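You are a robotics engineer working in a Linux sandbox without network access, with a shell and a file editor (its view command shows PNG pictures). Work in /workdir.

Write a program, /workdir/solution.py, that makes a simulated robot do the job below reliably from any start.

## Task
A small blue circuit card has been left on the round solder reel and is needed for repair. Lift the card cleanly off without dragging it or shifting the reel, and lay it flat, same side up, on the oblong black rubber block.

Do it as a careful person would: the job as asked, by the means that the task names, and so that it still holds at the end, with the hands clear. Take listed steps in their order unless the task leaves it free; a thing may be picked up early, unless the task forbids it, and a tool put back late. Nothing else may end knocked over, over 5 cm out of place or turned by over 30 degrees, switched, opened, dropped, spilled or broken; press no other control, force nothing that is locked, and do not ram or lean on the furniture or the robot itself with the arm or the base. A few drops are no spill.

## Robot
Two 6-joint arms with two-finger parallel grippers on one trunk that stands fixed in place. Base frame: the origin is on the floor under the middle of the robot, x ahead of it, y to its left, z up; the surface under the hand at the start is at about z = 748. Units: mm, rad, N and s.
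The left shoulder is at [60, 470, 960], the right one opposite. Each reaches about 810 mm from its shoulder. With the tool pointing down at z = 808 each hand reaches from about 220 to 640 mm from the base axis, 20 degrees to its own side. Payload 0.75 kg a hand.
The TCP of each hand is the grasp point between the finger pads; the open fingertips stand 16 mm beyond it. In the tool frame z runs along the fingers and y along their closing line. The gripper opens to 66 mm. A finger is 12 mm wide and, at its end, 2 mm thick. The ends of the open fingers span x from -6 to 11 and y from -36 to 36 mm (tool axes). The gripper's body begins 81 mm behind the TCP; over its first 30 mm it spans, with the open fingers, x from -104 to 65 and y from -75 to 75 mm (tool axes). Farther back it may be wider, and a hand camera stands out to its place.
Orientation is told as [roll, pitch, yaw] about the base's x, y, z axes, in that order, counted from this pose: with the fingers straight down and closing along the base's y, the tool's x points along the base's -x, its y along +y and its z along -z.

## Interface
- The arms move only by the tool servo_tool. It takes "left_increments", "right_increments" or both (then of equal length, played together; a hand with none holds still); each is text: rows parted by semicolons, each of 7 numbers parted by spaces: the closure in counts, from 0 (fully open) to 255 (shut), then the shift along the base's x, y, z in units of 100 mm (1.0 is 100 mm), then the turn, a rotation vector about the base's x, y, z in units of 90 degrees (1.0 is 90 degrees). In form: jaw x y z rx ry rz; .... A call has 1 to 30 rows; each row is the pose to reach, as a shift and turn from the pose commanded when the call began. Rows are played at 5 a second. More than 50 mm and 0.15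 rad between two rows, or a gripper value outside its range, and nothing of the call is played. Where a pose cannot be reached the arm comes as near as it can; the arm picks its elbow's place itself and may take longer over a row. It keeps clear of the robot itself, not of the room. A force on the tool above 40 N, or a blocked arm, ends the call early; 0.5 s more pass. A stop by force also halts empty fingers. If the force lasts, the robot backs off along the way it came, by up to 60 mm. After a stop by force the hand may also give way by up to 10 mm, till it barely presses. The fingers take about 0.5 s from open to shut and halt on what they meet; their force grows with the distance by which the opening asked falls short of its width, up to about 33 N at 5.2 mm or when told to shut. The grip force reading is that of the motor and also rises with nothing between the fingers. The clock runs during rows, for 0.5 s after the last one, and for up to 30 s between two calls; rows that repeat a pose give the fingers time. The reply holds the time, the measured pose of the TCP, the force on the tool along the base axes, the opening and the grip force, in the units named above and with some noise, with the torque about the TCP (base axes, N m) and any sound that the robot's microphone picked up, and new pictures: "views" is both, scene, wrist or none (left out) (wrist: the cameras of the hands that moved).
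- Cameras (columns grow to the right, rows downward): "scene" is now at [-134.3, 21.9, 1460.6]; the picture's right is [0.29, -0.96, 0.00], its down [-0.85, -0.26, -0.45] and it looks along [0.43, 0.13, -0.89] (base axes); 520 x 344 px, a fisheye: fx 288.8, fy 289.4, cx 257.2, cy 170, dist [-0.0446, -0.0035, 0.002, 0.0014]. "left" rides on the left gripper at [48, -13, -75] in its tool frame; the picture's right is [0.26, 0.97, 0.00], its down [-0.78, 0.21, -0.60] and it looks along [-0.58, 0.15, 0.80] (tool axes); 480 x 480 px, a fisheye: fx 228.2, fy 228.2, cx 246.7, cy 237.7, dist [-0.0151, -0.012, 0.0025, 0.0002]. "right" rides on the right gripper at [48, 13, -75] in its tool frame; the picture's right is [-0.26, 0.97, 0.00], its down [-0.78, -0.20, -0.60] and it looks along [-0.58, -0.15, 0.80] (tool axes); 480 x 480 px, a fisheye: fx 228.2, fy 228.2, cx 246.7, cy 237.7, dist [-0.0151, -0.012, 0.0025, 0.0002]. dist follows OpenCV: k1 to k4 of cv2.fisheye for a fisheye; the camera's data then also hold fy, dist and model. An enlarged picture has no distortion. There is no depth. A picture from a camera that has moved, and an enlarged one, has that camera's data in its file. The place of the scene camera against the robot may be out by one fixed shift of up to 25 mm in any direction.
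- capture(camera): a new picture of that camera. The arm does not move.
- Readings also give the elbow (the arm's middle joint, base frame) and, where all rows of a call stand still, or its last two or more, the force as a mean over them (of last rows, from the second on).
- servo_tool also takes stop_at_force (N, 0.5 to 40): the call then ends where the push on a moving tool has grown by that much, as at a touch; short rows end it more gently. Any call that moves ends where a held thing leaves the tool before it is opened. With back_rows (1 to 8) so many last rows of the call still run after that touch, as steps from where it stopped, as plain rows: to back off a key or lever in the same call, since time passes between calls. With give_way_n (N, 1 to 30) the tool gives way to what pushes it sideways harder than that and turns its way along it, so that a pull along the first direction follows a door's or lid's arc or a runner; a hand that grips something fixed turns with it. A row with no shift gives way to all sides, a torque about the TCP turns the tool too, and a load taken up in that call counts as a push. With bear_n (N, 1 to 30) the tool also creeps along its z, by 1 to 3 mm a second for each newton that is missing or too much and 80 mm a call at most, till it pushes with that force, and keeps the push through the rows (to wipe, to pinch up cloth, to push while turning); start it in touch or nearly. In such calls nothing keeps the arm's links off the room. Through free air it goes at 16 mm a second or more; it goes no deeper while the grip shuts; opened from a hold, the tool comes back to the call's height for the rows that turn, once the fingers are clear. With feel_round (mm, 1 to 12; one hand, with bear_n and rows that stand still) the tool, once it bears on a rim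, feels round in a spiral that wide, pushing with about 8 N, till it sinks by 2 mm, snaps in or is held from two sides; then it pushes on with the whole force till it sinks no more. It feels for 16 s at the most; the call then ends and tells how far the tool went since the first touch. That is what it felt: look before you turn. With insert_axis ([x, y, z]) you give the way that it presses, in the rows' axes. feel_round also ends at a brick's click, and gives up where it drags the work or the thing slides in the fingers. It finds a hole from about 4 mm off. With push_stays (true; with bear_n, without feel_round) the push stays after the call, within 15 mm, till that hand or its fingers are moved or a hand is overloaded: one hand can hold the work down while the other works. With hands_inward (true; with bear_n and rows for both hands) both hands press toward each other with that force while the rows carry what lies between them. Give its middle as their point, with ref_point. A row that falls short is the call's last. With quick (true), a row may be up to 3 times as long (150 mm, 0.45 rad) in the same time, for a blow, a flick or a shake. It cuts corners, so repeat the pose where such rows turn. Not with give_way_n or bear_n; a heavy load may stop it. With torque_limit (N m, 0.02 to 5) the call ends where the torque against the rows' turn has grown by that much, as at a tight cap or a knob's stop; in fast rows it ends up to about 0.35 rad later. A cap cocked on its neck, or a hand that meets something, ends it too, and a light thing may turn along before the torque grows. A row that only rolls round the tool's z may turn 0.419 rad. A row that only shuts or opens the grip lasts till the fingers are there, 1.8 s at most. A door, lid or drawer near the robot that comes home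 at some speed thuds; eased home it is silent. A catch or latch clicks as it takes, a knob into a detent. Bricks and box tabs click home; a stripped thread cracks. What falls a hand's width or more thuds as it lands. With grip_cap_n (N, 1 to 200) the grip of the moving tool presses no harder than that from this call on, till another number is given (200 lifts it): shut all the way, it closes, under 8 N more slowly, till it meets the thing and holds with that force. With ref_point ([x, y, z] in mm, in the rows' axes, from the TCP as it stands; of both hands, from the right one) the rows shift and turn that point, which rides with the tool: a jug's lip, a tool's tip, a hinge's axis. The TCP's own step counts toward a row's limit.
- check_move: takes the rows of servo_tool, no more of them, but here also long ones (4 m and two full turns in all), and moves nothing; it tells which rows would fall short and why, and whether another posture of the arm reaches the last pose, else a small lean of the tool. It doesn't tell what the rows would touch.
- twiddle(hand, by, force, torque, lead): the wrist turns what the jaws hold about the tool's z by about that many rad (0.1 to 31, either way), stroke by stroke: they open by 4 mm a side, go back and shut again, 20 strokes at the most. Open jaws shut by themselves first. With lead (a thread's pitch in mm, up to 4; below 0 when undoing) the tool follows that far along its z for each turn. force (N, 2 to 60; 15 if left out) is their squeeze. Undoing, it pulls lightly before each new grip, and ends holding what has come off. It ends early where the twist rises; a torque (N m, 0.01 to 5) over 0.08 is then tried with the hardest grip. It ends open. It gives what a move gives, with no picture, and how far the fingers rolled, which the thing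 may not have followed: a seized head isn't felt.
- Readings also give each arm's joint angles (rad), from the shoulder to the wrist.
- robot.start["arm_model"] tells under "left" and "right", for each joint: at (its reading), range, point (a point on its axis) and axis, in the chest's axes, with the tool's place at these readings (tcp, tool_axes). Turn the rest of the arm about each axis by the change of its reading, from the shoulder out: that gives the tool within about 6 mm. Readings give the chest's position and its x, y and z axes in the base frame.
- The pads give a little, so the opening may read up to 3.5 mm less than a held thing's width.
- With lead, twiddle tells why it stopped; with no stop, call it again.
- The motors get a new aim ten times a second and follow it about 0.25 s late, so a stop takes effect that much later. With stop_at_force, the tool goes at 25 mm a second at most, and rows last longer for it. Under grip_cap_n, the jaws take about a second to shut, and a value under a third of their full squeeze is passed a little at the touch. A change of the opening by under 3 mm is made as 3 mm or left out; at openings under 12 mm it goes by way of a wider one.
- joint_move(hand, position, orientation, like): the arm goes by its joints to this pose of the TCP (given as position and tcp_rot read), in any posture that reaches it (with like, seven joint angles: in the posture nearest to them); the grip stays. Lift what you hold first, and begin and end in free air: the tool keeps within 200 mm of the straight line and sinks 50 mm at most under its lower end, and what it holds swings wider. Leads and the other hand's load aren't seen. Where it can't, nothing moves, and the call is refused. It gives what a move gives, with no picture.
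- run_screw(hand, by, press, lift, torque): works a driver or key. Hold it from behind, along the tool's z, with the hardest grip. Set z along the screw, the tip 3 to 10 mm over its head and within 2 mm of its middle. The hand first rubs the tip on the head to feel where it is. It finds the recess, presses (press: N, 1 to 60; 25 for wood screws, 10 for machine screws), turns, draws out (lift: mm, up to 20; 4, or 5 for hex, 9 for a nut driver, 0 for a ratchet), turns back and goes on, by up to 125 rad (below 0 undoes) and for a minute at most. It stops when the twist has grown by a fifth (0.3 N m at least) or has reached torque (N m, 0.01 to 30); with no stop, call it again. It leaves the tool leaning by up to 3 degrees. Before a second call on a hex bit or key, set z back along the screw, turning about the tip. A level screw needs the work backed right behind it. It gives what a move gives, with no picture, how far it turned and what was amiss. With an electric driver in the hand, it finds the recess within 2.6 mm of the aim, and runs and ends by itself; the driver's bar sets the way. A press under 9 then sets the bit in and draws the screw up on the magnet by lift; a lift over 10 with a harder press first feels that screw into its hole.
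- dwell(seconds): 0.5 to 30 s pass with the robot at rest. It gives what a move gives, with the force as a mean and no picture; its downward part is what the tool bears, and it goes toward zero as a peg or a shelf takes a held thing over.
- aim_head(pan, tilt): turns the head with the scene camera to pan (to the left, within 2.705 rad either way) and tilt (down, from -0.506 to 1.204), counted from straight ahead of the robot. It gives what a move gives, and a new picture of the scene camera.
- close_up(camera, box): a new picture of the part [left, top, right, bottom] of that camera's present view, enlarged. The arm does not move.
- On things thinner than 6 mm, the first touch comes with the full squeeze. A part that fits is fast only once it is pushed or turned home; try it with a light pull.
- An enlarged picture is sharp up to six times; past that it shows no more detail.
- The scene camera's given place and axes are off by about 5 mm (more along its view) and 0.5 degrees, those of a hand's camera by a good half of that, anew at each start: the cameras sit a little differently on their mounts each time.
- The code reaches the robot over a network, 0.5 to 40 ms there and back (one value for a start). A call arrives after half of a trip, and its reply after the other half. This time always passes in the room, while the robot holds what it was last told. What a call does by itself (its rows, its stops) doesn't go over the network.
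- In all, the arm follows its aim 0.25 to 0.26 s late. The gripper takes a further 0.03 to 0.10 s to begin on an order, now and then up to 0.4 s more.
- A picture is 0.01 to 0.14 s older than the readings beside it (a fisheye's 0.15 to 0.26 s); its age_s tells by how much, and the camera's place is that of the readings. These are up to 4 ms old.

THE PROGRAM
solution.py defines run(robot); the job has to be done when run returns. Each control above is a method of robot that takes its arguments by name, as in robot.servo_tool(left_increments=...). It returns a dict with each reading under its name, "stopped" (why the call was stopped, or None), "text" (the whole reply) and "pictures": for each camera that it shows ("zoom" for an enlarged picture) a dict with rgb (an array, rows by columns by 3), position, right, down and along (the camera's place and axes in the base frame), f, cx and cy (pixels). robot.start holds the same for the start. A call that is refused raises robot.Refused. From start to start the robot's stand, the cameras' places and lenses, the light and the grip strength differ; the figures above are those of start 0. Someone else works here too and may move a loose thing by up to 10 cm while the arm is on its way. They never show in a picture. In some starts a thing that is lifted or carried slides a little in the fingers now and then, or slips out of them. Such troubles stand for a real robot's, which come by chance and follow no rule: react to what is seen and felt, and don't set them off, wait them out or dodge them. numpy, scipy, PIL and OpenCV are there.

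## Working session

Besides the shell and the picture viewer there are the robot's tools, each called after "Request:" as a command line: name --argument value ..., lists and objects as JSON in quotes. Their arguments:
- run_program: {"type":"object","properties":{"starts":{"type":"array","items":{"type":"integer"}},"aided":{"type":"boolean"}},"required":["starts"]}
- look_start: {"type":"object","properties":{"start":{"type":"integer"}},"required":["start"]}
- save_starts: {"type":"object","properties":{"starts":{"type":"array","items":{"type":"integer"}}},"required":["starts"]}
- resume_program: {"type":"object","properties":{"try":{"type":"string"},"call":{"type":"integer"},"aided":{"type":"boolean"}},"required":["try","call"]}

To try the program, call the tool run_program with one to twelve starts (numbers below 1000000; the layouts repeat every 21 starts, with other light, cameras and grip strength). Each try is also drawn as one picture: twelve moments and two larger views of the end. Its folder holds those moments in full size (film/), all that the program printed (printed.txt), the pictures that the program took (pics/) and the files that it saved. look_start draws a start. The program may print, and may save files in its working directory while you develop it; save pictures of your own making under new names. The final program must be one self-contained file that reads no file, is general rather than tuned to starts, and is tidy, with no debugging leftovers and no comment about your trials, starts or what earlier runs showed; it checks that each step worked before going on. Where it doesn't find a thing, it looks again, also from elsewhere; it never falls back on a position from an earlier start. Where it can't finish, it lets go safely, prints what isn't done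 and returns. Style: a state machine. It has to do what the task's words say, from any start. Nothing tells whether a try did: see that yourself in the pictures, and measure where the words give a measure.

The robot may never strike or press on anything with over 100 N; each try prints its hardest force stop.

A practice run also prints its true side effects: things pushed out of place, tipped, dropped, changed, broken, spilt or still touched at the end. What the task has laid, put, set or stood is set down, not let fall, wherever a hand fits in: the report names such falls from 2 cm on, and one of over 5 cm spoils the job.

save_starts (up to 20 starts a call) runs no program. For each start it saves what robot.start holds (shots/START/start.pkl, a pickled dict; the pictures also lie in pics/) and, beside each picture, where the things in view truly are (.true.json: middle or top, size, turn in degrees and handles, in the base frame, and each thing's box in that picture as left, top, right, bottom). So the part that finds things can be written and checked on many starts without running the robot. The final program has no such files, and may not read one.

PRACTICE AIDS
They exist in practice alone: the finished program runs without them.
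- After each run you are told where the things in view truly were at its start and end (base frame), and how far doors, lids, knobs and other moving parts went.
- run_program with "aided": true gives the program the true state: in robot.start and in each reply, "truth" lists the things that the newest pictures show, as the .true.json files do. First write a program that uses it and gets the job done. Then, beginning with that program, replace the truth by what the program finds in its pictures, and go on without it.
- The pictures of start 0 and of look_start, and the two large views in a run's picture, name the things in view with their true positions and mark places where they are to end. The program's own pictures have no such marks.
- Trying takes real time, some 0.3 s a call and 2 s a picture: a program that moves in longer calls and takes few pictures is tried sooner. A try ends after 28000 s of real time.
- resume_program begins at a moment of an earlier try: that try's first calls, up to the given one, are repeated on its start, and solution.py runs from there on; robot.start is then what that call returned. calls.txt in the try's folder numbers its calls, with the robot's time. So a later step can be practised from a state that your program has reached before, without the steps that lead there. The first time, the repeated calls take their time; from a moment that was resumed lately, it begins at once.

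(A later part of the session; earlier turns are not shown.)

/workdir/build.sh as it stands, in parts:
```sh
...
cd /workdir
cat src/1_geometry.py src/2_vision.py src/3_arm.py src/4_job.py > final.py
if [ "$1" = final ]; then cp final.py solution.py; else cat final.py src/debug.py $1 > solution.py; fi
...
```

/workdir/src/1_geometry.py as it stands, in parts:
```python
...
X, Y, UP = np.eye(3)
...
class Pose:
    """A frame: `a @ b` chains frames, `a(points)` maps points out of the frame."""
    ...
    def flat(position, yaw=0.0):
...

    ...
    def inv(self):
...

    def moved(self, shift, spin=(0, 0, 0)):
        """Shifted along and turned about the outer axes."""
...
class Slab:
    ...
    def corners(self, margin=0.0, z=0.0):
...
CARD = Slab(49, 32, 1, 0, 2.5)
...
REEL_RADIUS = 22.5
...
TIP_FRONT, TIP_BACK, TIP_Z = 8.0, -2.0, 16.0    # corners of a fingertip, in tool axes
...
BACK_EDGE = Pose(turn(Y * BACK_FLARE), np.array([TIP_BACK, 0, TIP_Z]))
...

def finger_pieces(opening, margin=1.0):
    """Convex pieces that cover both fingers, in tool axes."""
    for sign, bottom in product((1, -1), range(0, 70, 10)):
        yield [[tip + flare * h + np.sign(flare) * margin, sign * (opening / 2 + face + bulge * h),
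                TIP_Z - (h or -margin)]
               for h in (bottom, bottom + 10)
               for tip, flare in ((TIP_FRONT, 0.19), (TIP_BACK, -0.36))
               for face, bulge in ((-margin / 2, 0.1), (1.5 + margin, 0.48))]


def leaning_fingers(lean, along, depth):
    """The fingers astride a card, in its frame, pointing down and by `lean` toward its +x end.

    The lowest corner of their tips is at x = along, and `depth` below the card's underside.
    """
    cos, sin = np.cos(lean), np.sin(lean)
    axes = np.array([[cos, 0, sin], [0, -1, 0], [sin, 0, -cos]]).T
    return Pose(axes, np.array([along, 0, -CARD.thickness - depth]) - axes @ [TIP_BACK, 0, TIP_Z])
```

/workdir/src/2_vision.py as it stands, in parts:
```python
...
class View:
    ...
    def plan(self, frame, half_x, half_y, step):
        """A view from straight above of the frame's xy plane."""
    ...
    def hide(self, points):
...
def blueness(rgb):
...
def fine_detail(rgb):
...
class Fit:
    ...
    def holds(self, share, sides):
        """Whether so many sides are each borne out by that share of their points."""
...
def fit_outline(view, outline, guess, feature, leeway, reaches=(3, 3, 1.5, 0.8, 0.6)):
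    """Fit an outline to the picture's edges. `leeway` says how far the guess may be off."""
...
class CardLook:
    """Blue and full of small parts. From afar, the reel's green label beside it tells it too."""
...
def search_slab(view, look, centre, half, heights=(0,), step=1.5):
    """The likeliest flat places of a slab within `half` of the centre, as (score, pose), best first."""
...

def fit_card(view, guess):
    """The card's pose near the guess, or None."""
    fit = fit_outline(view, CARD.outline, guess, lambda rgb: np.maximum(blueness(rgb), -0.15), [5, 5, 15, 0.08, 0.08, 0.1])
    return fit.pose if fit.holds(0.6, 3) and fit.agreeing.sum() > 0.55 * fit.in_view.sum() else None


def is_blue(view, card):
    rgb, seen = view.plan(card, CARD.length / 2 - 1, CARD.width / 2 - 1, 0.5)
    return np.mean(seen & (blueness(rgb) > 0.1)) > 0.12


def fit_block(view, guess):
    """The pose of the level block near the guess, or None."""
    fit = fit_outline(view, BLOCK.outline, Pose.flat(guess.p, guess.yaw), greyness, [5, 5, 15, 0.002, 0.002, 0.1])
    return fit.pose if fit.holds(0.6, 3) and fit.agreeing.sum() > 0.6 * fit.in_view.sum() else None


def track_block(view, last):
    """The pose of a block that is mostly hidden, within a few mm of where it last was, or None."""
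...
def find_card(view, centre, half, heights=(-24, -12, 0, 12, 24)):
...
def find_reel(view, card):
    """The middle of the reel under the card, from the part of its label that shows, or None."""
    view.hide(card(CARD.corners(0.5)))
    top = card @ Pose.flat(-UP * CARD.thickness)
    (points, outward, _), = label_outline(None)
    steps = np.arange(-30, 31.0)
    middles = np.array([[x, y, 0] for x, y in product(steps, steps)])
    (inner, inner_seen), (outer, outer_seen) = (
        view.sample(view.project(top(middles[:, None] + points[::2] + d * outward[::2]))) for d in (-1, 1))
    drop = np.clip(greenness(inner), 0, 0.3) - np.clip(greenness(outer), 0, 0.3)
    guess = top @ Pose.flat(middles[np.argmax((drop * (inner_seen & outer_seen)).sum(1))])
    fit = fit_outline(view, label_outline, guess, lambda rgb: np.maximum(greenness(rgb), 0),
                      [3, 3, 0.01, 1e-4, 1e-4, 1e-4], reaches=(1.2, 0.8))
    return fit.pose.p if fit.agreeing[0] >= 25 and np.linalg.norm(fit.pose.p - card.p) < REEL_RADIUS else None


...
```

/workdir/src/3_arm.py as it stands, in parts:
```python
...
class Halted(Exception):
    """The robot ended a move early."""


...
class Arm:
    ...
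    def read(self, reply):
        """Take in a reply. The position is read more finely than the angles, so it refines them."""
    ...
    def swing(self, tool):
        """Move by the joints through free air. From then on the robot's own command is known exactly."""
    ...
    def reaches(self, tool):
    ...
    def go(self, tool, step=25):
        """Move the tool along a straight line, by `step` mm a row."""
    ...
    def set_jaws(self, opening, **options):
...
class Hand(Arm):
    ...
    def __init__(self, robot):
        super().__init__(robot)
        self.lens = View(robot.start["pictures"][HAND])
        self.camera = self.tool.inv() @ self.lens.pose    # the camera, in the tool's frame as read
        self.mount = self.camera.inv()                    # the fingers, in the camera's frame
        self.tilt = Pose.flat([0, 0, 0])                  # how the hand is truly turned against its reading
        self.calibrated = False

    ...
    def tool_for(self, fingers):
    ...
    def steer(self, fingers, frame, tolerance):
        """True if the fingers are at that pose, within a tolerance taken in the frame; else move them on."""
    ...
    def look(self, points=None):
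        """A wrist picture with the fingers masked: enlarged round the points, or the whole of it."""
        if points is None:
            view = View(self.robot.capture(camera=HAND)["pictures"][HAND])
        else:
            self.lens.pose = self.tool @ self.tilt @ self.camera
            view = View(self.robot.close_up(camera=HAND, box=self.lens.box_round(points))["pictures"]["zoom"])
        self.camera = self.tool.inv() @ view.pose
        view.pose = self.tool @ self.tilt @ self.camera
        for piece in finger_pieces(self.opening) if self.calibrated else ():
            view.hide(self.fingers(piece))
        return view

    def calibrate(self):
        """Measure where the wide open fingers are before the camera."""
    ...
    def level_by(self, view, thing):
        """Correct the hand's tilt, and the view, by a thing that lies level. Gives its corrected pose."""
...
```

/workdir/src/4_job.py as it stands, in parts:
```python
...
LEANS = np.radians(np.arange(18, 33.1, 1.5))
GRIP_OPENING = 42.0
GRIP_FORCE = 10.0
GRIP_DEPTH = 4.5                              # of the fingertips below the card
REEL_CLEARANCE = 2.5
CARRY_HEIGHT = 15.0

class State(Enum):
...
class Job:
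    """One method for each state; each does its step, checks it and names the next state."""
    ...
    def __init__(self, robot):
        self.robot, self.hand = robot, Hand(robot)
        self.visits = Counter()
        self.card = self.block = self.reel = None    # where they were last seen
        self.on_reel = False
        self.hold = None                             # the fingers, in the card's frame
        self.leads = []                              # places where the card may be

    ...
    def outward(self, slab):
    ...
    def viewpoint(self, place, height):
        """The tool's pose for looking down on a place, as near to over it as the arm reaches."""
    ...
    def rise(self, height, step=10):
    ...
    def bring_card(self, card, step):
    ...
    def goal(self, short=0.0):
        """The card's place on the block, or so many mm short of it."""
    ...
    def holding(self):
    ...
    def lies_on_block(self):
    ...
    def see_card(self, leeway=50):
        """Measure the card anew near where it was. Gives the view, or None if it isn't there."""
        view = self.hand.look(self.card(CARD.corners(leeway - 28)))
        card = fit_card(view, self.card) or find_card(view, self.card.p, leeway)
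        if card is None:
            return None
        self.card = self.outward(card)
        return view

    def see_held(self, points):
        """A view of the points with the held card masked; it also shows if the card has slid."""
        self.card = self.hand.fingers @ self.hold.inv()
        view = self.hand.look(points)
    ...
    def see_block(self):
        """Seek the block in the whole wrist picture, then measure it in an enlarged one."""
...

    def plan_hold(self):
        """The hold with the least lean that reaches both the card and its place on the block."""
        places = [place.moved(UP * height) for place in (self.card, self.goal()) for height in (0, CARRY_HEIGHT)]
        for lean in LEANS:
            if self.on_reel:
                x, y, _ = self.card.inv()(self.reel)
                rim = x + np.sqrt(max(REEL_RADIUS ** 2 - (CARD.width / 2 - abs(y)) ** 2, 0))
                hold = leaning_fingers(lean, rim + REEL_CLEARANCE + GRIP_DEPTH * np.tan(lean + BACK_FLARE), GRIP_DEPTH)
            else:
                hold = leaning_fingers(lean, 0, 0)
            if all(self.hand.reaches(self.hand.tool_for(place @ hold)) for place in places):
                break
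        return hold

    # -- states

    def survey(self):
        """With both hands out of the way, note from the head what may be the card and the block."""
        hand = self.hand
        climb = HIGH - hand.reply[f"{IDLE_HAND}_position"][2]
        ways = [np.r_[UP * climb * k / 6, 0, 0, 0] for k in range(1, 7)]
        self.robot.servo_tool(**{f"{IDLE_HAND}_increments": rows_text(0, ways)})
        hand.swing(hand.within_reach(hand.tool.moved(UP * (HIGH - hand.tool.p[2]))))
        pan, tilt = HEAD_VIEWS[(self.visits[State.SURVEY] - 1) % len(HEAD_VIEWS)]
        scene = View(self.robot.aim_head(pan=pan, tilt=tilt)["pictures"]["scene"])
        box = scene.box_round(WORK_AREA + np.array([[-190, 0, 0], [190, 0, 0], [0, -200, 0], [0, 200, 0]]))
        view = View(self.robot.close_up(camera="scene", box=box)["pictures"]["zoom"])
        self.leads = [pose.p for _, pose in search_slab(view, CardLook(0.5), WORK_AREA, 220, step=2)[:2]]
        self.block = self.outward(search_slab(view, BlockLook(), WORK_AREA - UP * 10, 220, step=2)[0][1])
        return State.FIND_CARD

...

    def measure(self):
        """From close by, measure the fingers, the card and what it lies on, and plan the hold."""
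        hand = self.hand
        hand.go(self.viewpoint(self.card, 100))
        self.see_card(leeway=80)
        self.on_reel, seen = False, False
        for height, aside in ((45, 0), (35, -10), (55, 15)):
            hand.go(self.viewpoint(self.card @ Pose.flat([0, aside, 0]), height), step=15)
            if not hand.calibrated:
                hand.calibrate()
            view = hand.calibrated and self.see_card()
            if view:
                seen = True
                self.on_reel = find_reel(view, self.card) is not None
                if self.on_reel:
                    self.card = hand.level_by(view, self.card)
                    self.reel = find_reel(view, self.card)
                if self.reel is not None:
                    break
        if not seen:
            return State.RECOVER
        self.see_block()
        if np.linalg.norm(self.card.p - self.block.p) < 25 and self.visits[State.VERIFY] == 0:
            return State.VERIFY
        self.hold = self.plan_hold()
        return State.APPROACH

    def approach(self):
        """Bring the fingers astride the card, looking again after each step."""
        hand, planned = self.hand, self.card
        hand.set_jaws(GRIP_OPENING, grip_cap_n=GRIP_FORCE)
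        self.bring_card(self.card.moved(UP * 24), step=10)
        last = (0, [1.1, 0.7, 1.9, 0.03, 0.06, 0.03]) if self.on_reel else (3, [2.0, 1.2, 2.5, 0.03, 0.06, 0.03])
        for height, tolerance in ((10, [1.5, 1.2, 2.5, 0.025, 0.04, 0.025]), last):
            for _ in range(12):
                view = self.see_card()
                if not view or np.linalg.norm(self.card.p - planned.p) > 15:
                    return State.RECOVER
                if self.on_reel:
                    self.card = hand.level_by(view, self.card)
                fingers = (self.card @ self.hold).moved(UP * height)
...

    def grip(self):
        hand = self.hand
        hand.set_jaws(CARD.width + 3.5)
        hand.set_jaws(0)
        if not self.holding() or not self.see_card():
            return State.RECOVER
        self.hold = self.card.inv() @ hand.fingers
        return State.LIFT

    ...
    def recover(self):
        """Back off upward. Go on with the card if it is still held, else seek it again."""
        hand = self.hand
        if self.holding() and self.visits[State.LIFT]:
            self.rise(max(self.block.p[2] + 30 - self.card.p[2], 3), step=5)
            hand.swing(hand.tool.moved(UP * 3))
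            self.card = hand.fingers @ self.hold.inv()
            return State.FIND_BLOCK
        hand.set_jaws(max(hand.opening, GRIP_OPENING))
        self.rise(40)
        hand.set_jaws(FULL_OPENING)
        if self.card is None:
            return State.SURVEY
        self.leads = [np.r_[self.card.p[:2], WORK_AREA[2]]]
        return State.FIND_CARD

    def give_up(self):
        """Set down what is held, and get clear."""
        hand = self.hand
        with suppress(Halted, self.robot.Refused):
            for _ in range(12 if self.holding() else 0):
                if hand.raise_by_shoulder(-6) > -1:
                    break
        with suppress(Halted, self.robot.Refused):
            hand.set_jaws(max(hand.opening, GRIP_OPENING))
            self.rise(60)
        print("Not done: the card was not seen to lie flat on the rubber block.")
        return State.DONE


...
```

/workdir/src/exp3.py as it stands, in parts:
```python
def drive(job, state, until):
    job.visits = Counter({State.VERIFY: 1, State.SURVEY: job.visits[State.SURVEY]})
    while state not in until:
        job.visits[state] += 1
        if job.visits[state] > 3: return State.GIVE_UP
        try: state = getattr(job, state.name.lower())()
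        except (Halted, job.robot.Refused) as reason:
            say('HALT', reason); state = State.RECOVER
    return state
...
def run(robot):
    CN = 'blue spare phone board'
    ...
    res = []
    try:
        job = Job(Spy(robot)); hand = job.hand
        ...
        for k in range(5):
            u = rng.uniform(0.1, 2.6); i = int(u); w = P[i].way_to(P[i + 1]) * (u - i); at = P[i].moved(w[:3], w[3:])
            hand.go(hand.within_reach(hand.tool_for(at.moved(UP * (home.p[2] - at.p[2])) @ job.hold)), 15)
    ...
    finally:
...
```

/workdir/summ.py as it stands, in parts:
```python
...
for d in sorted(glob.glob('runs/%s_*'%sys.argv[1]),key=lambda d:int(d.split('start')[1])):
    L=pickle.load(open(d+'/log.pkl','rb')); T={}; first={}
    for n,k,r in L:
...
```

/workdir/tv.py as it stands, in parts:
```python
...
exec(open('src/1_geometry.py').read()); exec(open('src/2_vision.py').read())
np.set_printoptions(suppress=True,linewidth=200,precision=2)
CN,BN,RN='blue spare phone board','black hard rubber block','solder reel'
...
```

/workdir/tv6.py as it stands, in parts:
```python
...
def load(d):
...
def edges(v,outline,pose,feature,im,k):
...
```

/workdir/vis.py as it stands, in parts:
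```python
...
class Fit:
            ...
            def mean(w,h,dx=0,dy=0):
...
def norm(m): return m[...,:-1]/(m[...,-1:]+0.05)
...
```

```bash
cd /workdir && sed -n '/^DROP 3/,$p' runs/019_start6/trace.txt | cut -c1-200 | sed 's/ sold .*//' | grep -v -E '^ +[0-9]+ t=|level' | head -40; cat > shot.py <<'E'
import pickle,sys,cv2,numpy as np
ims=[]; size=int(sys.argv[1]); cols=int(sys.argv[2])
for a in sys.argv[3:]:
    d,i=a.split(':'); L=pickle.load(open('runs/'+d+'/log.pkl','rb'))
    for i in i.split(','):
        j=int(i)
        while not L[j][2].get('pictures'): j+=1
        im=list(L[j][2]['pictures'].values())[0]['rgb'][...,::-1]; s=size/max(im.shape[:2]); im=cv2.resize(im,None,fx=s,fy=s,interpolation=cv2.INTER_AREA if s<1 else cv2.INTER_CUBIC)
        c=np.zeros((size,size,3),np.uint8); c[:im.shape[0],:im.shape[1]]=im[:size,:size]; cv2.putText(c,'%s:%d'%(d,j),(3,14),0,0.45,(0,255,255),1); ims.append(c)
while len(ims)%cols: ims.append(np.zeros_like(ims[0]))
cv2.imwrite('v/a.png',np.vstack([np.hstack(ims[i:i+cols]) for i in range(0,len(ims),cols)]))
E
python3 shot.py 330 4 019_start7:38,42,45,47 019_start1:304,309,314 019_start6:147,157 019_start3:118,131,150
```

```text
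DROP 3 u 0.21 {'name': 'blue spare phone board', 'centre': [463.0, -13.0, 788.0], 'size': [49.0, 32.0, 3.0], 'yaw': -89.0, 'tilt': 0, 'foot_top_z': [787.0, 790.0]}
RECOVER
  -> FIND_CARD card [464.7 -13.1 805.1] y91.9 s0.3 block [381.0  76.4 770.4] y100.7 s0.0 q [0.75, 0.87, 0.91, 0.29, 1.15, 2.21] op 65.9 0.0 | blue [463.0, -13.0, 788.0] y-89.0 t0
FIND_CARD
  -> MEASURE card [457.3 -12.2 809.5] y92.6 s2.9 block [381.0  76.4 770.4] y100.7 s0.0 q [0.75, 0.64, 0.92, 0.33, 1.27, 2.28] op 65.9 0.0 | blue [463.0, -13.0, 788.0] y-89.0 t0
MEASURE
  -> APPROACH card [462.6 -13.3 792.7] y92.6 s0.0 block [375.5  75.3 765.6] y100.2 s0.1 q [0.76, 0.87, 0.97, 0.39, 1.03, 2.12] op 65.9 0.1 | blue [463.0, -13.0, 788.0] y-89.0 t0
APPROACH
      nudge [-2.5 -0.8 -0.5] [-0.5  0.3  0.1] shares [-0.6 -2.2 -0.1  0.2 -0.2  0.1] blue [462.0, -12.0, 788.0] y-89.0 t0
      nudge [ -0.3   1.3 -10.0] [ 0.1 -0.6 -0.1] shares [-5.2 -0.1  4.3 -0.3  0.0 -0.2] blue [461.0, -11.0, 788.0] y-89.0 t0
      nudge [-0.0  2.4  1.4] [-0.8 -0.4 -0.3] shares [ 2.2  0.3  0.3 -0.3 -0.2 -0.0] blue [460.0, -10.0, 788.0] y-90.0 t0
      nudge [-0.5  1.1  1.9] [-1.6 -0.6 -0.4] shares [ 1.5 -0.4 -0.4 -0.4 -0.5 -0.1] blue [459.0, -10.0, 788.0] y-90.0 t0
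      nudge [1.8 0.7 4.6] [-2.0 -0.8 -0.5] shares [ 2.8  3.0 -1.7 -0.5 -0.6 -0.1] blue [459.0, -10.0, 788.0] y-90.0 t0
      nudge [0.6 2.3 2.1] [-1.1 -0.8 -1.0] shares [ 2.6  1.3 -0.1 -0.7 -0.3  0.1] blue [459.0, -10.0, 788.0] y-91.0 t0
      nudge [-1.4  0.3  0.4] [-1.9 -0.8 -0.7] shares [-0.0 -1.7 -0.2 -0.6 -0.6  0.0] blue [458.0, -9.0, 788.0] y-91.0 t0
      nudge [-1.9  1.2  0.6] [-1.1 -0.9 -0.5] shares [ 1.0 -2.3  0.1 -0.6 -0.3 -0.2] blue [458.0, -8.0, 788.0] y-91.0 t0
      nudge [-2.9 -0.4 -0.9] [ -2.9 -11.7  -0.2] shares [-1.5  0.4  0.0 -5.1 -0.8 -4.5] blue [448.0, -8.0, 777.0] y-91.0 t59
  -> RECOVER card [455.6  -7.2 790.9] y90.1 s0.1 block [375.5  75.3 765.6] y100.2 s0.1 q [0.84, 0.85, 1.14, 0.23, 0.72, 2.2] op 42.1 0.1 | blue [448.0, -8.0, 777.0] y-91.0 t59
     cornerB in card [28.4  3.0  6.1] lean 24.0 yaxis [1.5 0.4] card in block [-95.4 -64.2  25.4]
RECOVER
  -> FIND_CARD card [455.6  -7.2 790.9] y90.1 s0.1 block [375.5  75.3 765.6] y100.2 s0.1 q [0.84, 0.79, 1.11, 0.21, 0.81, 2.23] op 65.9 0.0 | blue [448.0, -8.0, 777.0] y-91.0 t59
FIND_CARD
  -> MEASURE card [407.2 -13.6 793.7] y90.3 s47.5 block [375.5  75.3 765.6] y100.2 s0.1 q [0.82, 0.54, 1.11, 0.19, 1.06, 2.3] op 65.9 0.0 | blue [448.0, -8.0, 777.0] y-91.0 t59
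MEASURE
  -> RECOVER card [407.2 -13.6 793.7] y90.3 s47.5 block [375.5  75.3 765.6] y100.2 s0.1 q [0.9, 0.62, 1.44, 0.23, 0.63, 2.27] op 65.9 0.1 | blue [448.0, -8.0, 777.0] y-91.0 t59
RECOVER
  -> FIND_CARD card [407.2 -13.6 793.7] y90.3 s47.5 block [375.5  75.3 765.6] y100.2 s0.1 q [0.9, 0.56, 1.39, 0.21, 0.73, 2.31] op 65.9 0.1 | blue [448.0, -8.0, 777.0] y-91.0 t59
FIND_CARD
  -> MEASURE card [412.8  -8.1 773.5] y90.1 s47.4 block [375.5  75.3 765.6] y100.2 s0.1 q [0.88, 0.62, 0.98, 0.16, 1.1, 2.38] op 65.9 0.0 | blue [448.0, -8.0, 777.0] y-91.0 t59
MEASURE
  -> APPROACH card [438.2  -7.1 772.4] y90.1 s47.6 block [371.3  74.4 779.5] y100.8 s0.0 q [0.88, 0.7, 1.37, 0.25, 0.63, 2.25] op 65.9 0.1 | blue [448.0, -8.0, 777.0] y-91.0 t59
APPROACH
  -> RECOVER card [438.2  -7.1 772.4] y90.1 s47.6 block [371.3  74.4 779.5] y100.8 s0.0 q [0.94, 0.64, 1.65, -0.76, 0.14, 3.04] op 42.1 0.0 | blue [448.0, -8.0, 777.0] y-91.0 t59
     cornerB in card [  9.0 -20.0  33.2] lean 31.7 yaxis [  2.2 -23.4] card in block [-92.7 -50.4  -7.1]
```

View /workdir/v/a.png

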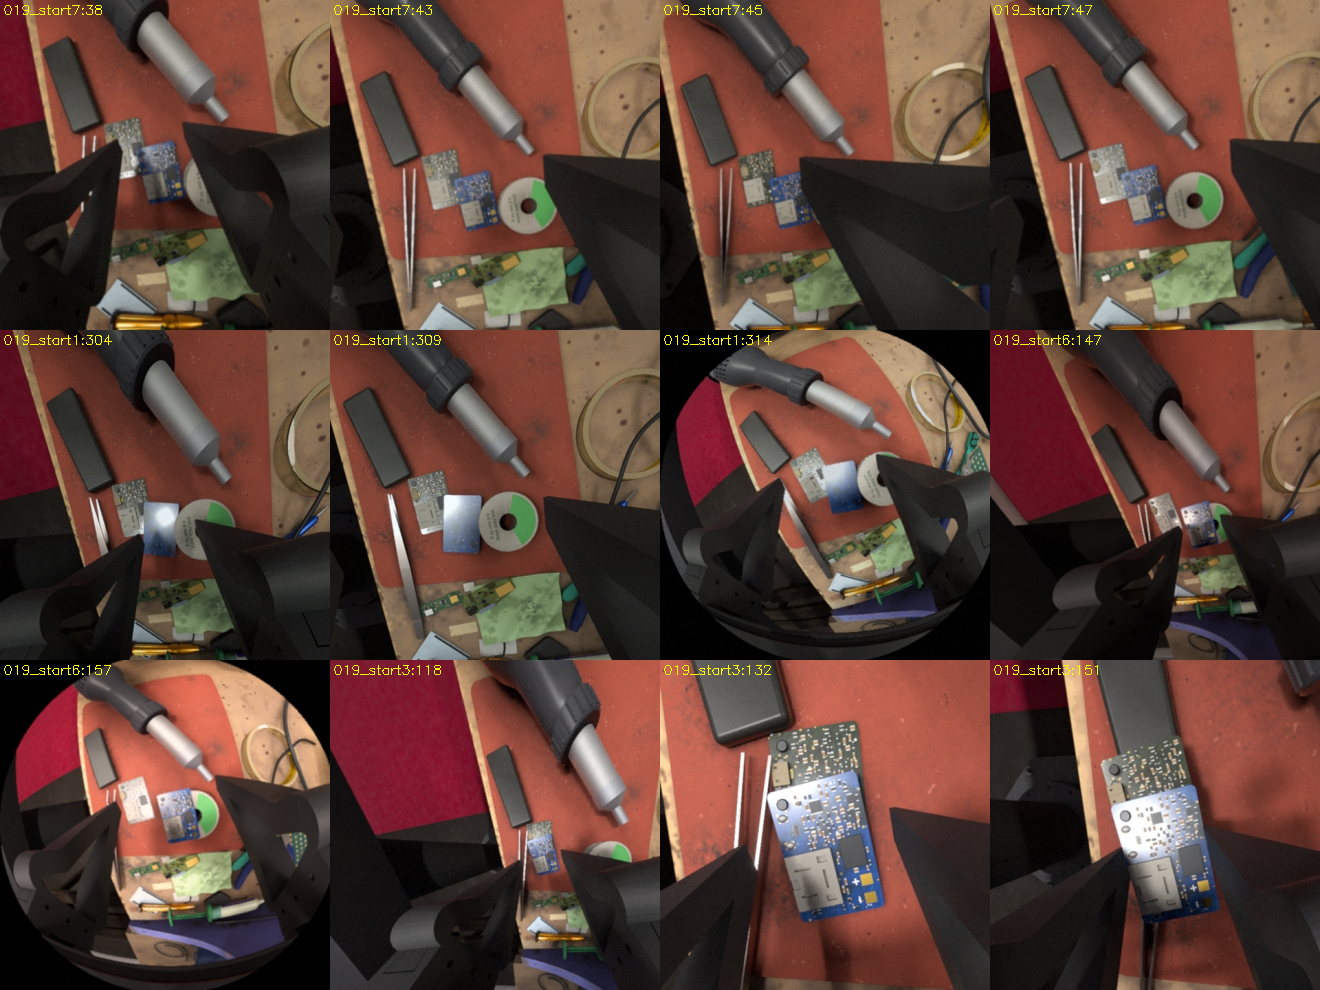

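```bash
cd /workdir && python3 - <<'E'
import glob,re
for d in sorted(glob.glob('runs/019_*')):
    tr=open(d+'/trace.txt').read(); out=[]
    for m in re.finditer(r'\nGRIP\n.*?-> (\w+) .*? op ([\d.]+) .*?cornerB in card \[(.*?)\] lean ([-\d.]+)',tr,re.S): out.append('%s op%s B[%s]'%(m[1][:2],m[2],' '.join(m[3].split()[::2])))
    print(d[5:],' | '.join(out))
E
cat > tv8.py <<'E'
from tv6 import *
for d,idx in (('019_start7',(43,45,47)),('019_start1',(309,)),('019_start6',(152,)),('019_start3',(123,))):
  for i,v,last,T in load('runs/'+d):
    if i in idx:
        C=np.array(T[CN]['centre'])
        for s,p in search_slab(v,CardLook(0.3),np.r_[C[:2],775],120,(-24,-12,0,12,24))[:2]:
            f=fit_outline(v, CARD.outline, p, lambda rgb: np.maximum(blueness(rgb), -0.15), [5, 5, 15, 0.08, 0.08, 0.1])
            rgb,seen=v.plan(f.pose,23.5,15,.5)
            print(d,i,'%.2f'%s,p.p-C,f.pose.p-C,f.agreeing,f.in_view,'blue %.2f'%np.mean(blueness(rgb)>.1),'detail %.2f'%fine_detail(v.plan(f.pose,23.5,15,.75)[0]).mean())
E
python3 tv8.py
```

```text
019_start0 LI op31.4 B[19.3 -5.7] | LI op31.4 B[-1.7 -7.3] | LI op31.6 B[-2.0 -2.8] | LI op31.4 B[-1.8 -4.5] | LI op31.4 B[-1.2 -6.8] | LI op31.4 B[-2.4 -8.5]
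019_start1 LI op31.5 B[22.4 -3.4] | LI op31.5 B[-3.6 -8.2] | LI op31.5 B[-2.8 -6.5] | RE op0.0 B[-1.1 2.3] | LI op31.5 B[-2.5 -3.2] | LI op31.5 B[-4.2 -7.6] | LI op31.5 B[-2.1 -1.7]
019_start3 LI op31.4 B[20.8 -5.1] | LI op31.6 B[-1.8 -2.8] | LI op31.4 B[-3.6 -2.1] | LI op31.7 B[-0.3 -3.8] | LI op31.7 B[-5.5 -9.1] | LI op31.7 B[-3.5 -9.6]
019_start4 LI op31.5 B[20.4 -4.8] | LI op31.5 B[-4.1 -8.7] | LI op31.5 B[-3.7 -8.5] | LI op31.3 B[-1.2 -0.4] | LI op31.5 B[-3.5 -2.1] | LI op31.5 B[-3.3 -8.4] | LI op31.5 B[-4.2 -8.6]
019_start6 LI op31.3 B[19.9 -5.7] | LI op31.3 B[-2.6 -7.4] | LI op31.3 B[-3.3 -8.2] | LI op31.3 B[-0.5 -2.3]
019_start7 LI op31.5 B[20.4 -4.4]
019_start7 43 1.18 [-10.29  -2.59  10.  ] [-10.58  -2.3    9.27] [28. 27. 24. 26.] [28. 28. 45. 45.] blue 0.43 detail 0.45
019_start7 43 0.68 [ 14.95 -10.34  -2.  ] [ 14.94 -11.99 -15.18] [ 0. 24.  4. 12.] [28. 28. 45. 45.] blue 0.16 detail 0.30
019_start7 45 1.14 [-17.9   -1.88  10.  ] [-15.91  -2.11  -3.43] [28. 28. 21.  8.] [28. 28. 45. 45.] blue 0.47 detail 0.42
019_start7 45 0.67 [-28.26  11.08 -14.  ] [-20.65  14.05 -54.7 ] [ 0. 12.  3.  7.] [28. 28. 45. 45.] blue 0.44 detail 0.44
019_start7 47 1.09 [-7.5  1.5 10. ] [-7.87  1.06  4.56] [28. 28. 23. 25.] [28. 28. 45. 45.] blue 0.39 detail 0.42
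019_start7 47 0.72 [ 76.04 -86.72  -2.  ] [ 79.33 -92.52 -14.96] [3. 2. 3. 4.] [28. 28. 45. 45.] blue 0.41 detail 0.23
019_start1 309 1.01 [-17.34   3.01  34.  ] [-17.85   3.68  23.93] [28. 28. 27. 27.] [28. 28. 45. 45.] blue 0.45 detail 0.14
019_start1 309 0.48 [-15.43 -11.04  10.  ] [-15.02  -6.81   8.84] [28.  0. 31.  0.] [28. 28. 45. 45.] blue 0.48 detail 0.22
019_start6 152 1.28 [-2.15  2.87 11.  ] [-4.6   3.3  21.71] [28. 26. 25. 43.] [28. 28. 45. 45.] blue 0.41 detail 0.49
019_start6 152 1.11 [ -2.65  19.45 -37.  ] [ -6.31  21.87 -78.18] [24. 28. 44. 22.] [28. 28. 45. 45.] blue 0.54 detail 0.51
019_start3 123 1.31 [-3.5  -6.63 20.  ] [-2.54 -7.67 10.78] [26. 28. 36. 38.] [28. 28. 45. 45.] blue 0.54 detail 0.49
019_start3 123 0.81 [ -5.31  14.66 -16.  ] [-4.9  14.66  7.82] [18. 10.  6. 22.] [28. 28. 45. 45.] blue 0.41 detail 0.60
```

```bash
cd /workdir && cat > tv9.py <<'E'
from tv6 import *
from multiprocessing import Pool
def one(d):
    out=[]
    for i,v,last,T in load(d):
        if last['right_opening']<65 or last['right_position'][2]>900 or CN not in T: continue
        C=np.array(T[CN]['centre']); c=find_card(v,C,45,(-8,8))
        if c is None: continue
        rgb,seen=v.plan(c,23,14.5,.5)
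        light=np.log(rgb.mean(-1)+20); light=cv2.GaussianBlur(light,(0,0),1)
        out.append((d[5:],i,T[CN]['tilt']>90,round(float(fine_detail(rgb).mean()),2),round(float(np.mean(abs(light-cv2.GaussianBlur(light,(0,0),3))>0.05)),2)))
    return out
if __name__=='__main__':
    R=sum(Pool(8).map(one,sorted(glob.glob('runs/01[789]_*'))),[])
    up=[r for r in R if not r[2]]; print(len(up)); print(sorted(up,key=lambda r:r[3])[:4]); print(sorted(up,key=lambda r:r[4])[:4]); print([r for r in R if r[2]])
E
nproc; time python3 tv9.py
```

```text
2
127
[('018_start16', 50, False, 0.38, 0.47), ('019_start0', 185, False, 0.38, 0.46), ('019_start6', 53, False, 0.38, 0.41), ('017_start9', 99, False, 0.39, 0.49)]
[('019_start4', 87, False, 0.45, 0.39), ('019_start6', 53, False, 0.38, 0.41), ('019_start1', 100, False, 0.44, 0.44), ('019_start1', 187, False, 0.45, 0.44)]
[('019_start1', 313, True, 0.26, 0.09), ('019_start1', 344, True, 0.29, 0.11), ('019_start1', 346, True, 0.29, 0.09)]
real	0m8.909s
user	0m16.142s
sys	0m1.083s
```

```bash
cd /workdir && python3 - <<'E'
def sub(f,a,b):
    s=open(f).read(); assert s.count(a)==1,(f,a,s.count(a)); open(f,'w').write(s.replace(a,b))
def between(f,a,b,new):
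    s=open(f).read(); i=s.index(a); j=s.index(b,i); open(f,'w').write(s[:i]+new+s[j:])
G,V,A,J=['src/'+n for n in ('1_geometry.py','2_vision.py','3_arm.py','4_job.py')]
between(G,'def finger_pieces','def leaning_fingers','''def finger_points(openings, sides, heights, margin=0.0):
    """Points round the fingers at those heights above their tips, in tool axes."""
    opening, side, height, across, through = np.meshgrid(openings, sides, heights, np.linspace(0, 1, 5), (0, 1))
    back, front = TIP_BACK - 0.36 * height - margin, TIP_FRONT + 0.19 * height + margin
    inner, outer = 0.1 * height - margin / 2, 1.5 + 0.48 * height + margin
    return np.stack([back + across * (front - back), side * (opening / 2 + inner + through * (outer - inner)),
                     TIP_Z - height], -1).reshape(-1, 3)


def distance_from_reel(points, reel):
    """How near the points come to the reel whose top has that middle; below 0 if any is inside it."""
    beyond = np.stack([np.hypot(*(points - reel)[:, :2].T) - REEL_RADIUS, points[:, 2] - reel[2]])
    return np.min(np.hypot(*np.maximum(beyond, 0)) + np.minimum(beyond.max(0), 0))


''')
sub(A,'''        for piece in finger_pieces(self.opening) if self.calibrated else ():
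            view.hide(self.fingers(piece))
''','''        for side, height in product((1, -1), range(-1, 69, 10)) if self.calibrated else ():
            view.hide(self.fingers(finger_points(self.opening, side, (height, height + 10), margin=1.0)))
''')
between(V,'def fit_card','def is_blue','''def fit_card(view, guess):
    """The card's pose near the guess, or None."""
    fit = fit_outline(view, CARD.outline, guess, lambda rgb: np.maximum(blueness(rgb), -0.15),
                      [5, 5, 15, 0.08, 0.08, 0.1])
    return fit.pose if fit.holds(0.45, 3) and fit.agreeing.sum() > 0.55 * fit.in_view.sum() else None


''')
sub(V,'''def fit_block(''','''def shows_parts(view, card):
    """Whether the side with the parts is up; the other is plain."""
    rgb, seen = view.plan(card, CARD.length / 2 - 1.5, CARD.width / 2 - 1.5, 0.5)
    fine, coarse = (cv2.GaussianBlur(np.log(rgb.mean(-1) + 20), (0, 0), sigma) for sigma in (1, 3.2))
    return np.sum(seen & (abs(fine - coarse) > 0.05)) > 0.22 * seen.sum()


def fit_block(''')
between(J,'GRIP_DEPTH =','CARRY_HEIGHT','''DEEP_GRIP = 4.5                               # of the fingertips below an overhanging card
SHALLOW_GRIP = 1.2                            # where something may lie under them
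REEL_CLEARANCE = 2.0
''')
between(J,'        self.on_reel = False\n','        self.leads = []','''        self.on_reel = self.overhangs = False
        self.parts_up = None                         # which side of the card was up at first
        self.hold = None                             # the fingers, in the card's frame
        self.trouble = "the card was not seen to lie flat on the rubber block"
''')
between(J,'    def plan_hold','    # -- states','''    # -- holding

    def clearance(self, hold):
        """The room between the reel and the fingers as they close, counted up to what is wanted."""
        if self.reel is None:
            return REEL_CLEARANCE
        points = finger_points((CARD.width, GRIP_OPENING), (1, -1), np.arange(0, 35, 0.5))
        return min(distance_from_reel((self.card @ hold)(points), self.reel), REEL_CLEARANCE)

    def plan_hold(self, depth):
        """The hold nearest the card's middle that clears the reel, with the least lean that is in reach."""
        places = [place.moved(UP * height) for place in (self.card, self.goal()) for height in (0, CARRY_HEIGHT)]
        for lean in LEANS:
            alongs = sorted(np.arange(-18, 19 + depth, 0.25), key=abs)
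            hold = max((leaning_fingers(lean, along, depth) for along in alongs), key=self.clearance)
            if all(self.hand.reaches(self.hand.tool_for(place @ hold)) for place in places):
                break
        return hold

    def line_up(self, height, tolerance, tries):
        """Steer the fingers to that height over their hold, looking again after each step."""
        planned = self.card
        for _ in range(tries):
            view = self.see_card()
            if not view or np.linalg.norm(self.card.p - planned.p) > 15:
                raise Halted("the card is not where it was")
            if self.on_reel:
                self.card = self.hand.level_by(view, self.card)
            fingers = (self.card @ self.hold).moved(UP * height)
            tip = fingers @ BACK_EDGE
            if self.hand.steer(fingers, tip if self.overhangs else Pose(self.card.R, tip.p), tolerance):
                return True
        return False

''')
between(J,'    def measure','    def grip','''    def measure(self):
        """From close by, measure the fingers, the card and what it lies on."""
        hand, parts_up = self.hand, None
        hand.go(self.viewpoint(self.card, 100))
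        self.see_card(leeway=80)
        for height, aside in ((45, 0), (35, -10), (55, 15)):
            hand.go(self.viewpoint(self.card @ Pose.flat([0, aside, 0]), height), step=15)
            if not hand.calibrated:
                hand.calibrate()
            view = hand.calibrated and self.see_card()
            if not view:
                continue
            parts_up, reel = shows_parts(view, self.card), find_reel(view, self.card)
            self.on_reel = reel is not None
            if self.on_reel:
                self.card = hand.level_by(view, self.card)
                self.reel = self.card(reel)
            if self.on_reel or self.reel is not None and self.card.p[2] < self.reel[2] - 8:
                break
        if parts_up is None:
            return State.RECOVER
        if self.parts_up is None:
            self.parts_up = parts_up
        if parts_up != self.parts_up or self.card.slope > np.radians(30):
            self.trouble = "the card has turned over or stands on edge, and is not on the rubber block"
            return State.GIVE_UP
        self.see_block()
        if np.linalg.norm(self.card.p - self.block.p) < 16 and self.visits[State.VERIFY] < self.visits[State.LIFT]:
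            return State.VERIFY
        return State.APPROACH

    def approach(self):
        """Bring the fingers astride the card: well down where it overhangs, else barely below its edges."""
        self.hold = self.plan_hold(DEEP_GRIP)
        self.overhangs = self.on_reel and self.clearance(self.hold) > REEL_CLEARANCE / 2
        if not self.overhangs:
            self.hold = self.plan_hold(SHALLOW_GRIP)
        self.hand.set_jaws(GRIP_OPENING, grip_cap_n=GRIP_FORCE)
        self.bring_card(self.card.moved(UP * 24), step=10)
        if not self.line_up(10, [1.5, 1.2, 2.5, 0.025, 0.04, 0.025], tries=12):
            return State.RECOVER
        if self.overhangs:
            return State.GRIP if self.line_up(0, [1.1, 0.7, 1.9, 0.03, 0.06, 0.03], tries=12) else State.RECOVER
        self.line_up(0, [3, 2.5, 1.2, 0.04, 0.08, 0.06], tries=3)    # the ground may keep them from going so low
        return State.GRIP

''')
sub(V,'''    """The middle of the reel under the card, from the part of its label that shows, or None."""''','''    """The middle of the reel's top in the card's frame, from the part of its label that shows, or None."""''')
sub(V,'''    return fit.pose.p if fit.agreeing[0] >= 25 and np.linalg.norm(fit.pose.p - card.p) < REEL_RADIUS else None''','''    middle = card.inv()(fit.pose.p)
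    return middle if fit.agreeing[0] >= 25 and np.linalg.norm(middle) < REEL_RADIUS else None''')
sub(J,'''                self.card = self.outward(card)
                view.hide(card(CARD.corners(0.7)))
                block = track_block(view, self.block)
                self.block = block or self.block
                if block and self.lies_on_block():
''','''                self.card, same_side_up = self.outward(card), shows_parts(view, card) == self.parts_up
                view.hide(card(CARD.corners(0.7)))
                block = track_block(view, self.block)
                self.block = block or self.block
                if block and same_side_up and self.lies_on_block():
''')
between(J,'        hand = self.hand\n        if self.holding() and self.visits[State.LIFT]','        hand.set_jaws(max','''        hand = self.hand
        if hand.closure == 255:
            self.card = hand.fingers @ self.hold.inv()
        if self.holding() and self.visits[State.LIFT]:
            self.rise(max(self.block.p[2] + 30 - self.card.p[2], 3), step=5)
            hand.swing(hand.tool.moved(UP * 3))
            self.card = hand.fingers @ self.hold.inv()
            return State.FIND_BLOCK
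''')
sub(J,'''print("Not done: the card was not seen to lie flat on the rubber block.")''','''print(f"Not done: {self.trouble}.")''')
sub(A,'''    """The robot ended a move early."""''','''    """A step cannot go on."""''')
sub('src/exp3.py',"Counter({State.VERIFY: 1,","Counter({State.VERIFY: 3,")
sub('src/exp3.py',"if job.visits[state] > 3:","if job.visits[state] > 4 or state is State.VERIFY:")
sub('src/exp3.py',"u = rng.uniform(0.1, 2.6)","u = rng.uniform(0.45, 2.4) if k < 4 else rng.uniform(0.05, 0.5)")
s=open('tv.py').read().replace("np.set_printoptions","def finger_pieces(o): return [finger_points(o,s,(h,h+10),1.) for s in (1,-1) for h in range(-1,69,10)]\nnp.set_printoptions",1); open('tv.py','w').write(s)
E
./build.sh src/exp3.py; cat > t5.py <<'E'
import time,pickle
exec(open('final.py').read())
np.set_printoptions(suppress=True,precision=2)
L=pickle.load(open('runs/018_start21/log.pkl','rb'))
class R: start=L[0][2]
j=Job(R()); j.hand.read([l for l in L if l[0]=='servo_tool'][3][2]); j.block=Pose.flat([385,75,770],np.radians(100)); j.reel=np.array([487,-24,787.])
for off,z in (((-7,8),788),((-9,9),788),((0,0),788),((-11,8),788),((-15,2),788),((-40,12),764),((-50,12),764),((-70,20),767)):
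    j.card=Pose.flat([487+off[0],-24+off[1],z],np.radians(88))
    for d in (DEEP_GRIP,SHALLOW_GRIP):
        t=time.time(); h=j.plan_hold(d); print(off,d,h(BACK_EDGE.p),'lean %.1f'%np.degrees(np.arctan2(h.R[0,2],-h.R[2,2])),'clear %.1f'%j.clearance(h),'%.1fs'%(time.time()-t))
E
python3 t5.py
```

```text
1164 solution.py
(-7, 8) 4.5 [20.25  0.   -5.5 ] lean 25.5 clear 2.0 0.2s
(-7, 8) 1.2 [17.25  0.   -2.2 ] lean 25.5 clear 2.0 0.2s
(-9, 9) 4.5 [20.25  0.   -5.5 ] lean 25.5 clear 2.0 0.2s
(-9, 9) 1.2 [17.   0.  -2.2] lean 25.5 clear 2.0 0.2s
(0, 0) 4.5 [23.25  0.   -5.5 ] lean 27.0 clear 1.9 0.3s
(0, 0) 1.2 [20.   0.  -2.2] lean 25.5 clear 1.9 0.2s
(-11, 8) 4.5 [22.   0.  -5.5] lean 27.0 clear 2.0 0.3s
(-11, 8) 1.2 [18.5  0.  -2.2] lean 25.5 clear 2.0 0.2s
(-15, 2) 4.5 [23.25  0.   -5.5 ] lean 27.0 clear -1.2 0.3s
(-15, 2) 1.2 [20.   0.  -2.2] lean 25.5 clear -1.0 0.2s
(-40, 12) 4.5 [23.25  0.   -5.5 ] lean 27.0 clear -8.7 0.3s
(-40, 12) 1.2 [20.   0.  -2.2] lean 25.5 clear -7.6 0.2s
(-50, 12) 4.5 [-18.    0.   -5.5] lean 22.5 clear -4.2 0.1s
(-50, 12) 1.2 [-18.    0.   -2.2] lean 21.0 clear -3.2 0.1s
(-70, 20) 4.5 [ 0.   0.  -5.5] lean 21.0 clear 2.0 0.1s
(-70, 20) 1.2 [ 0.   0.  -2.2] lean 21.0 clear 2.0 0.1s
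```

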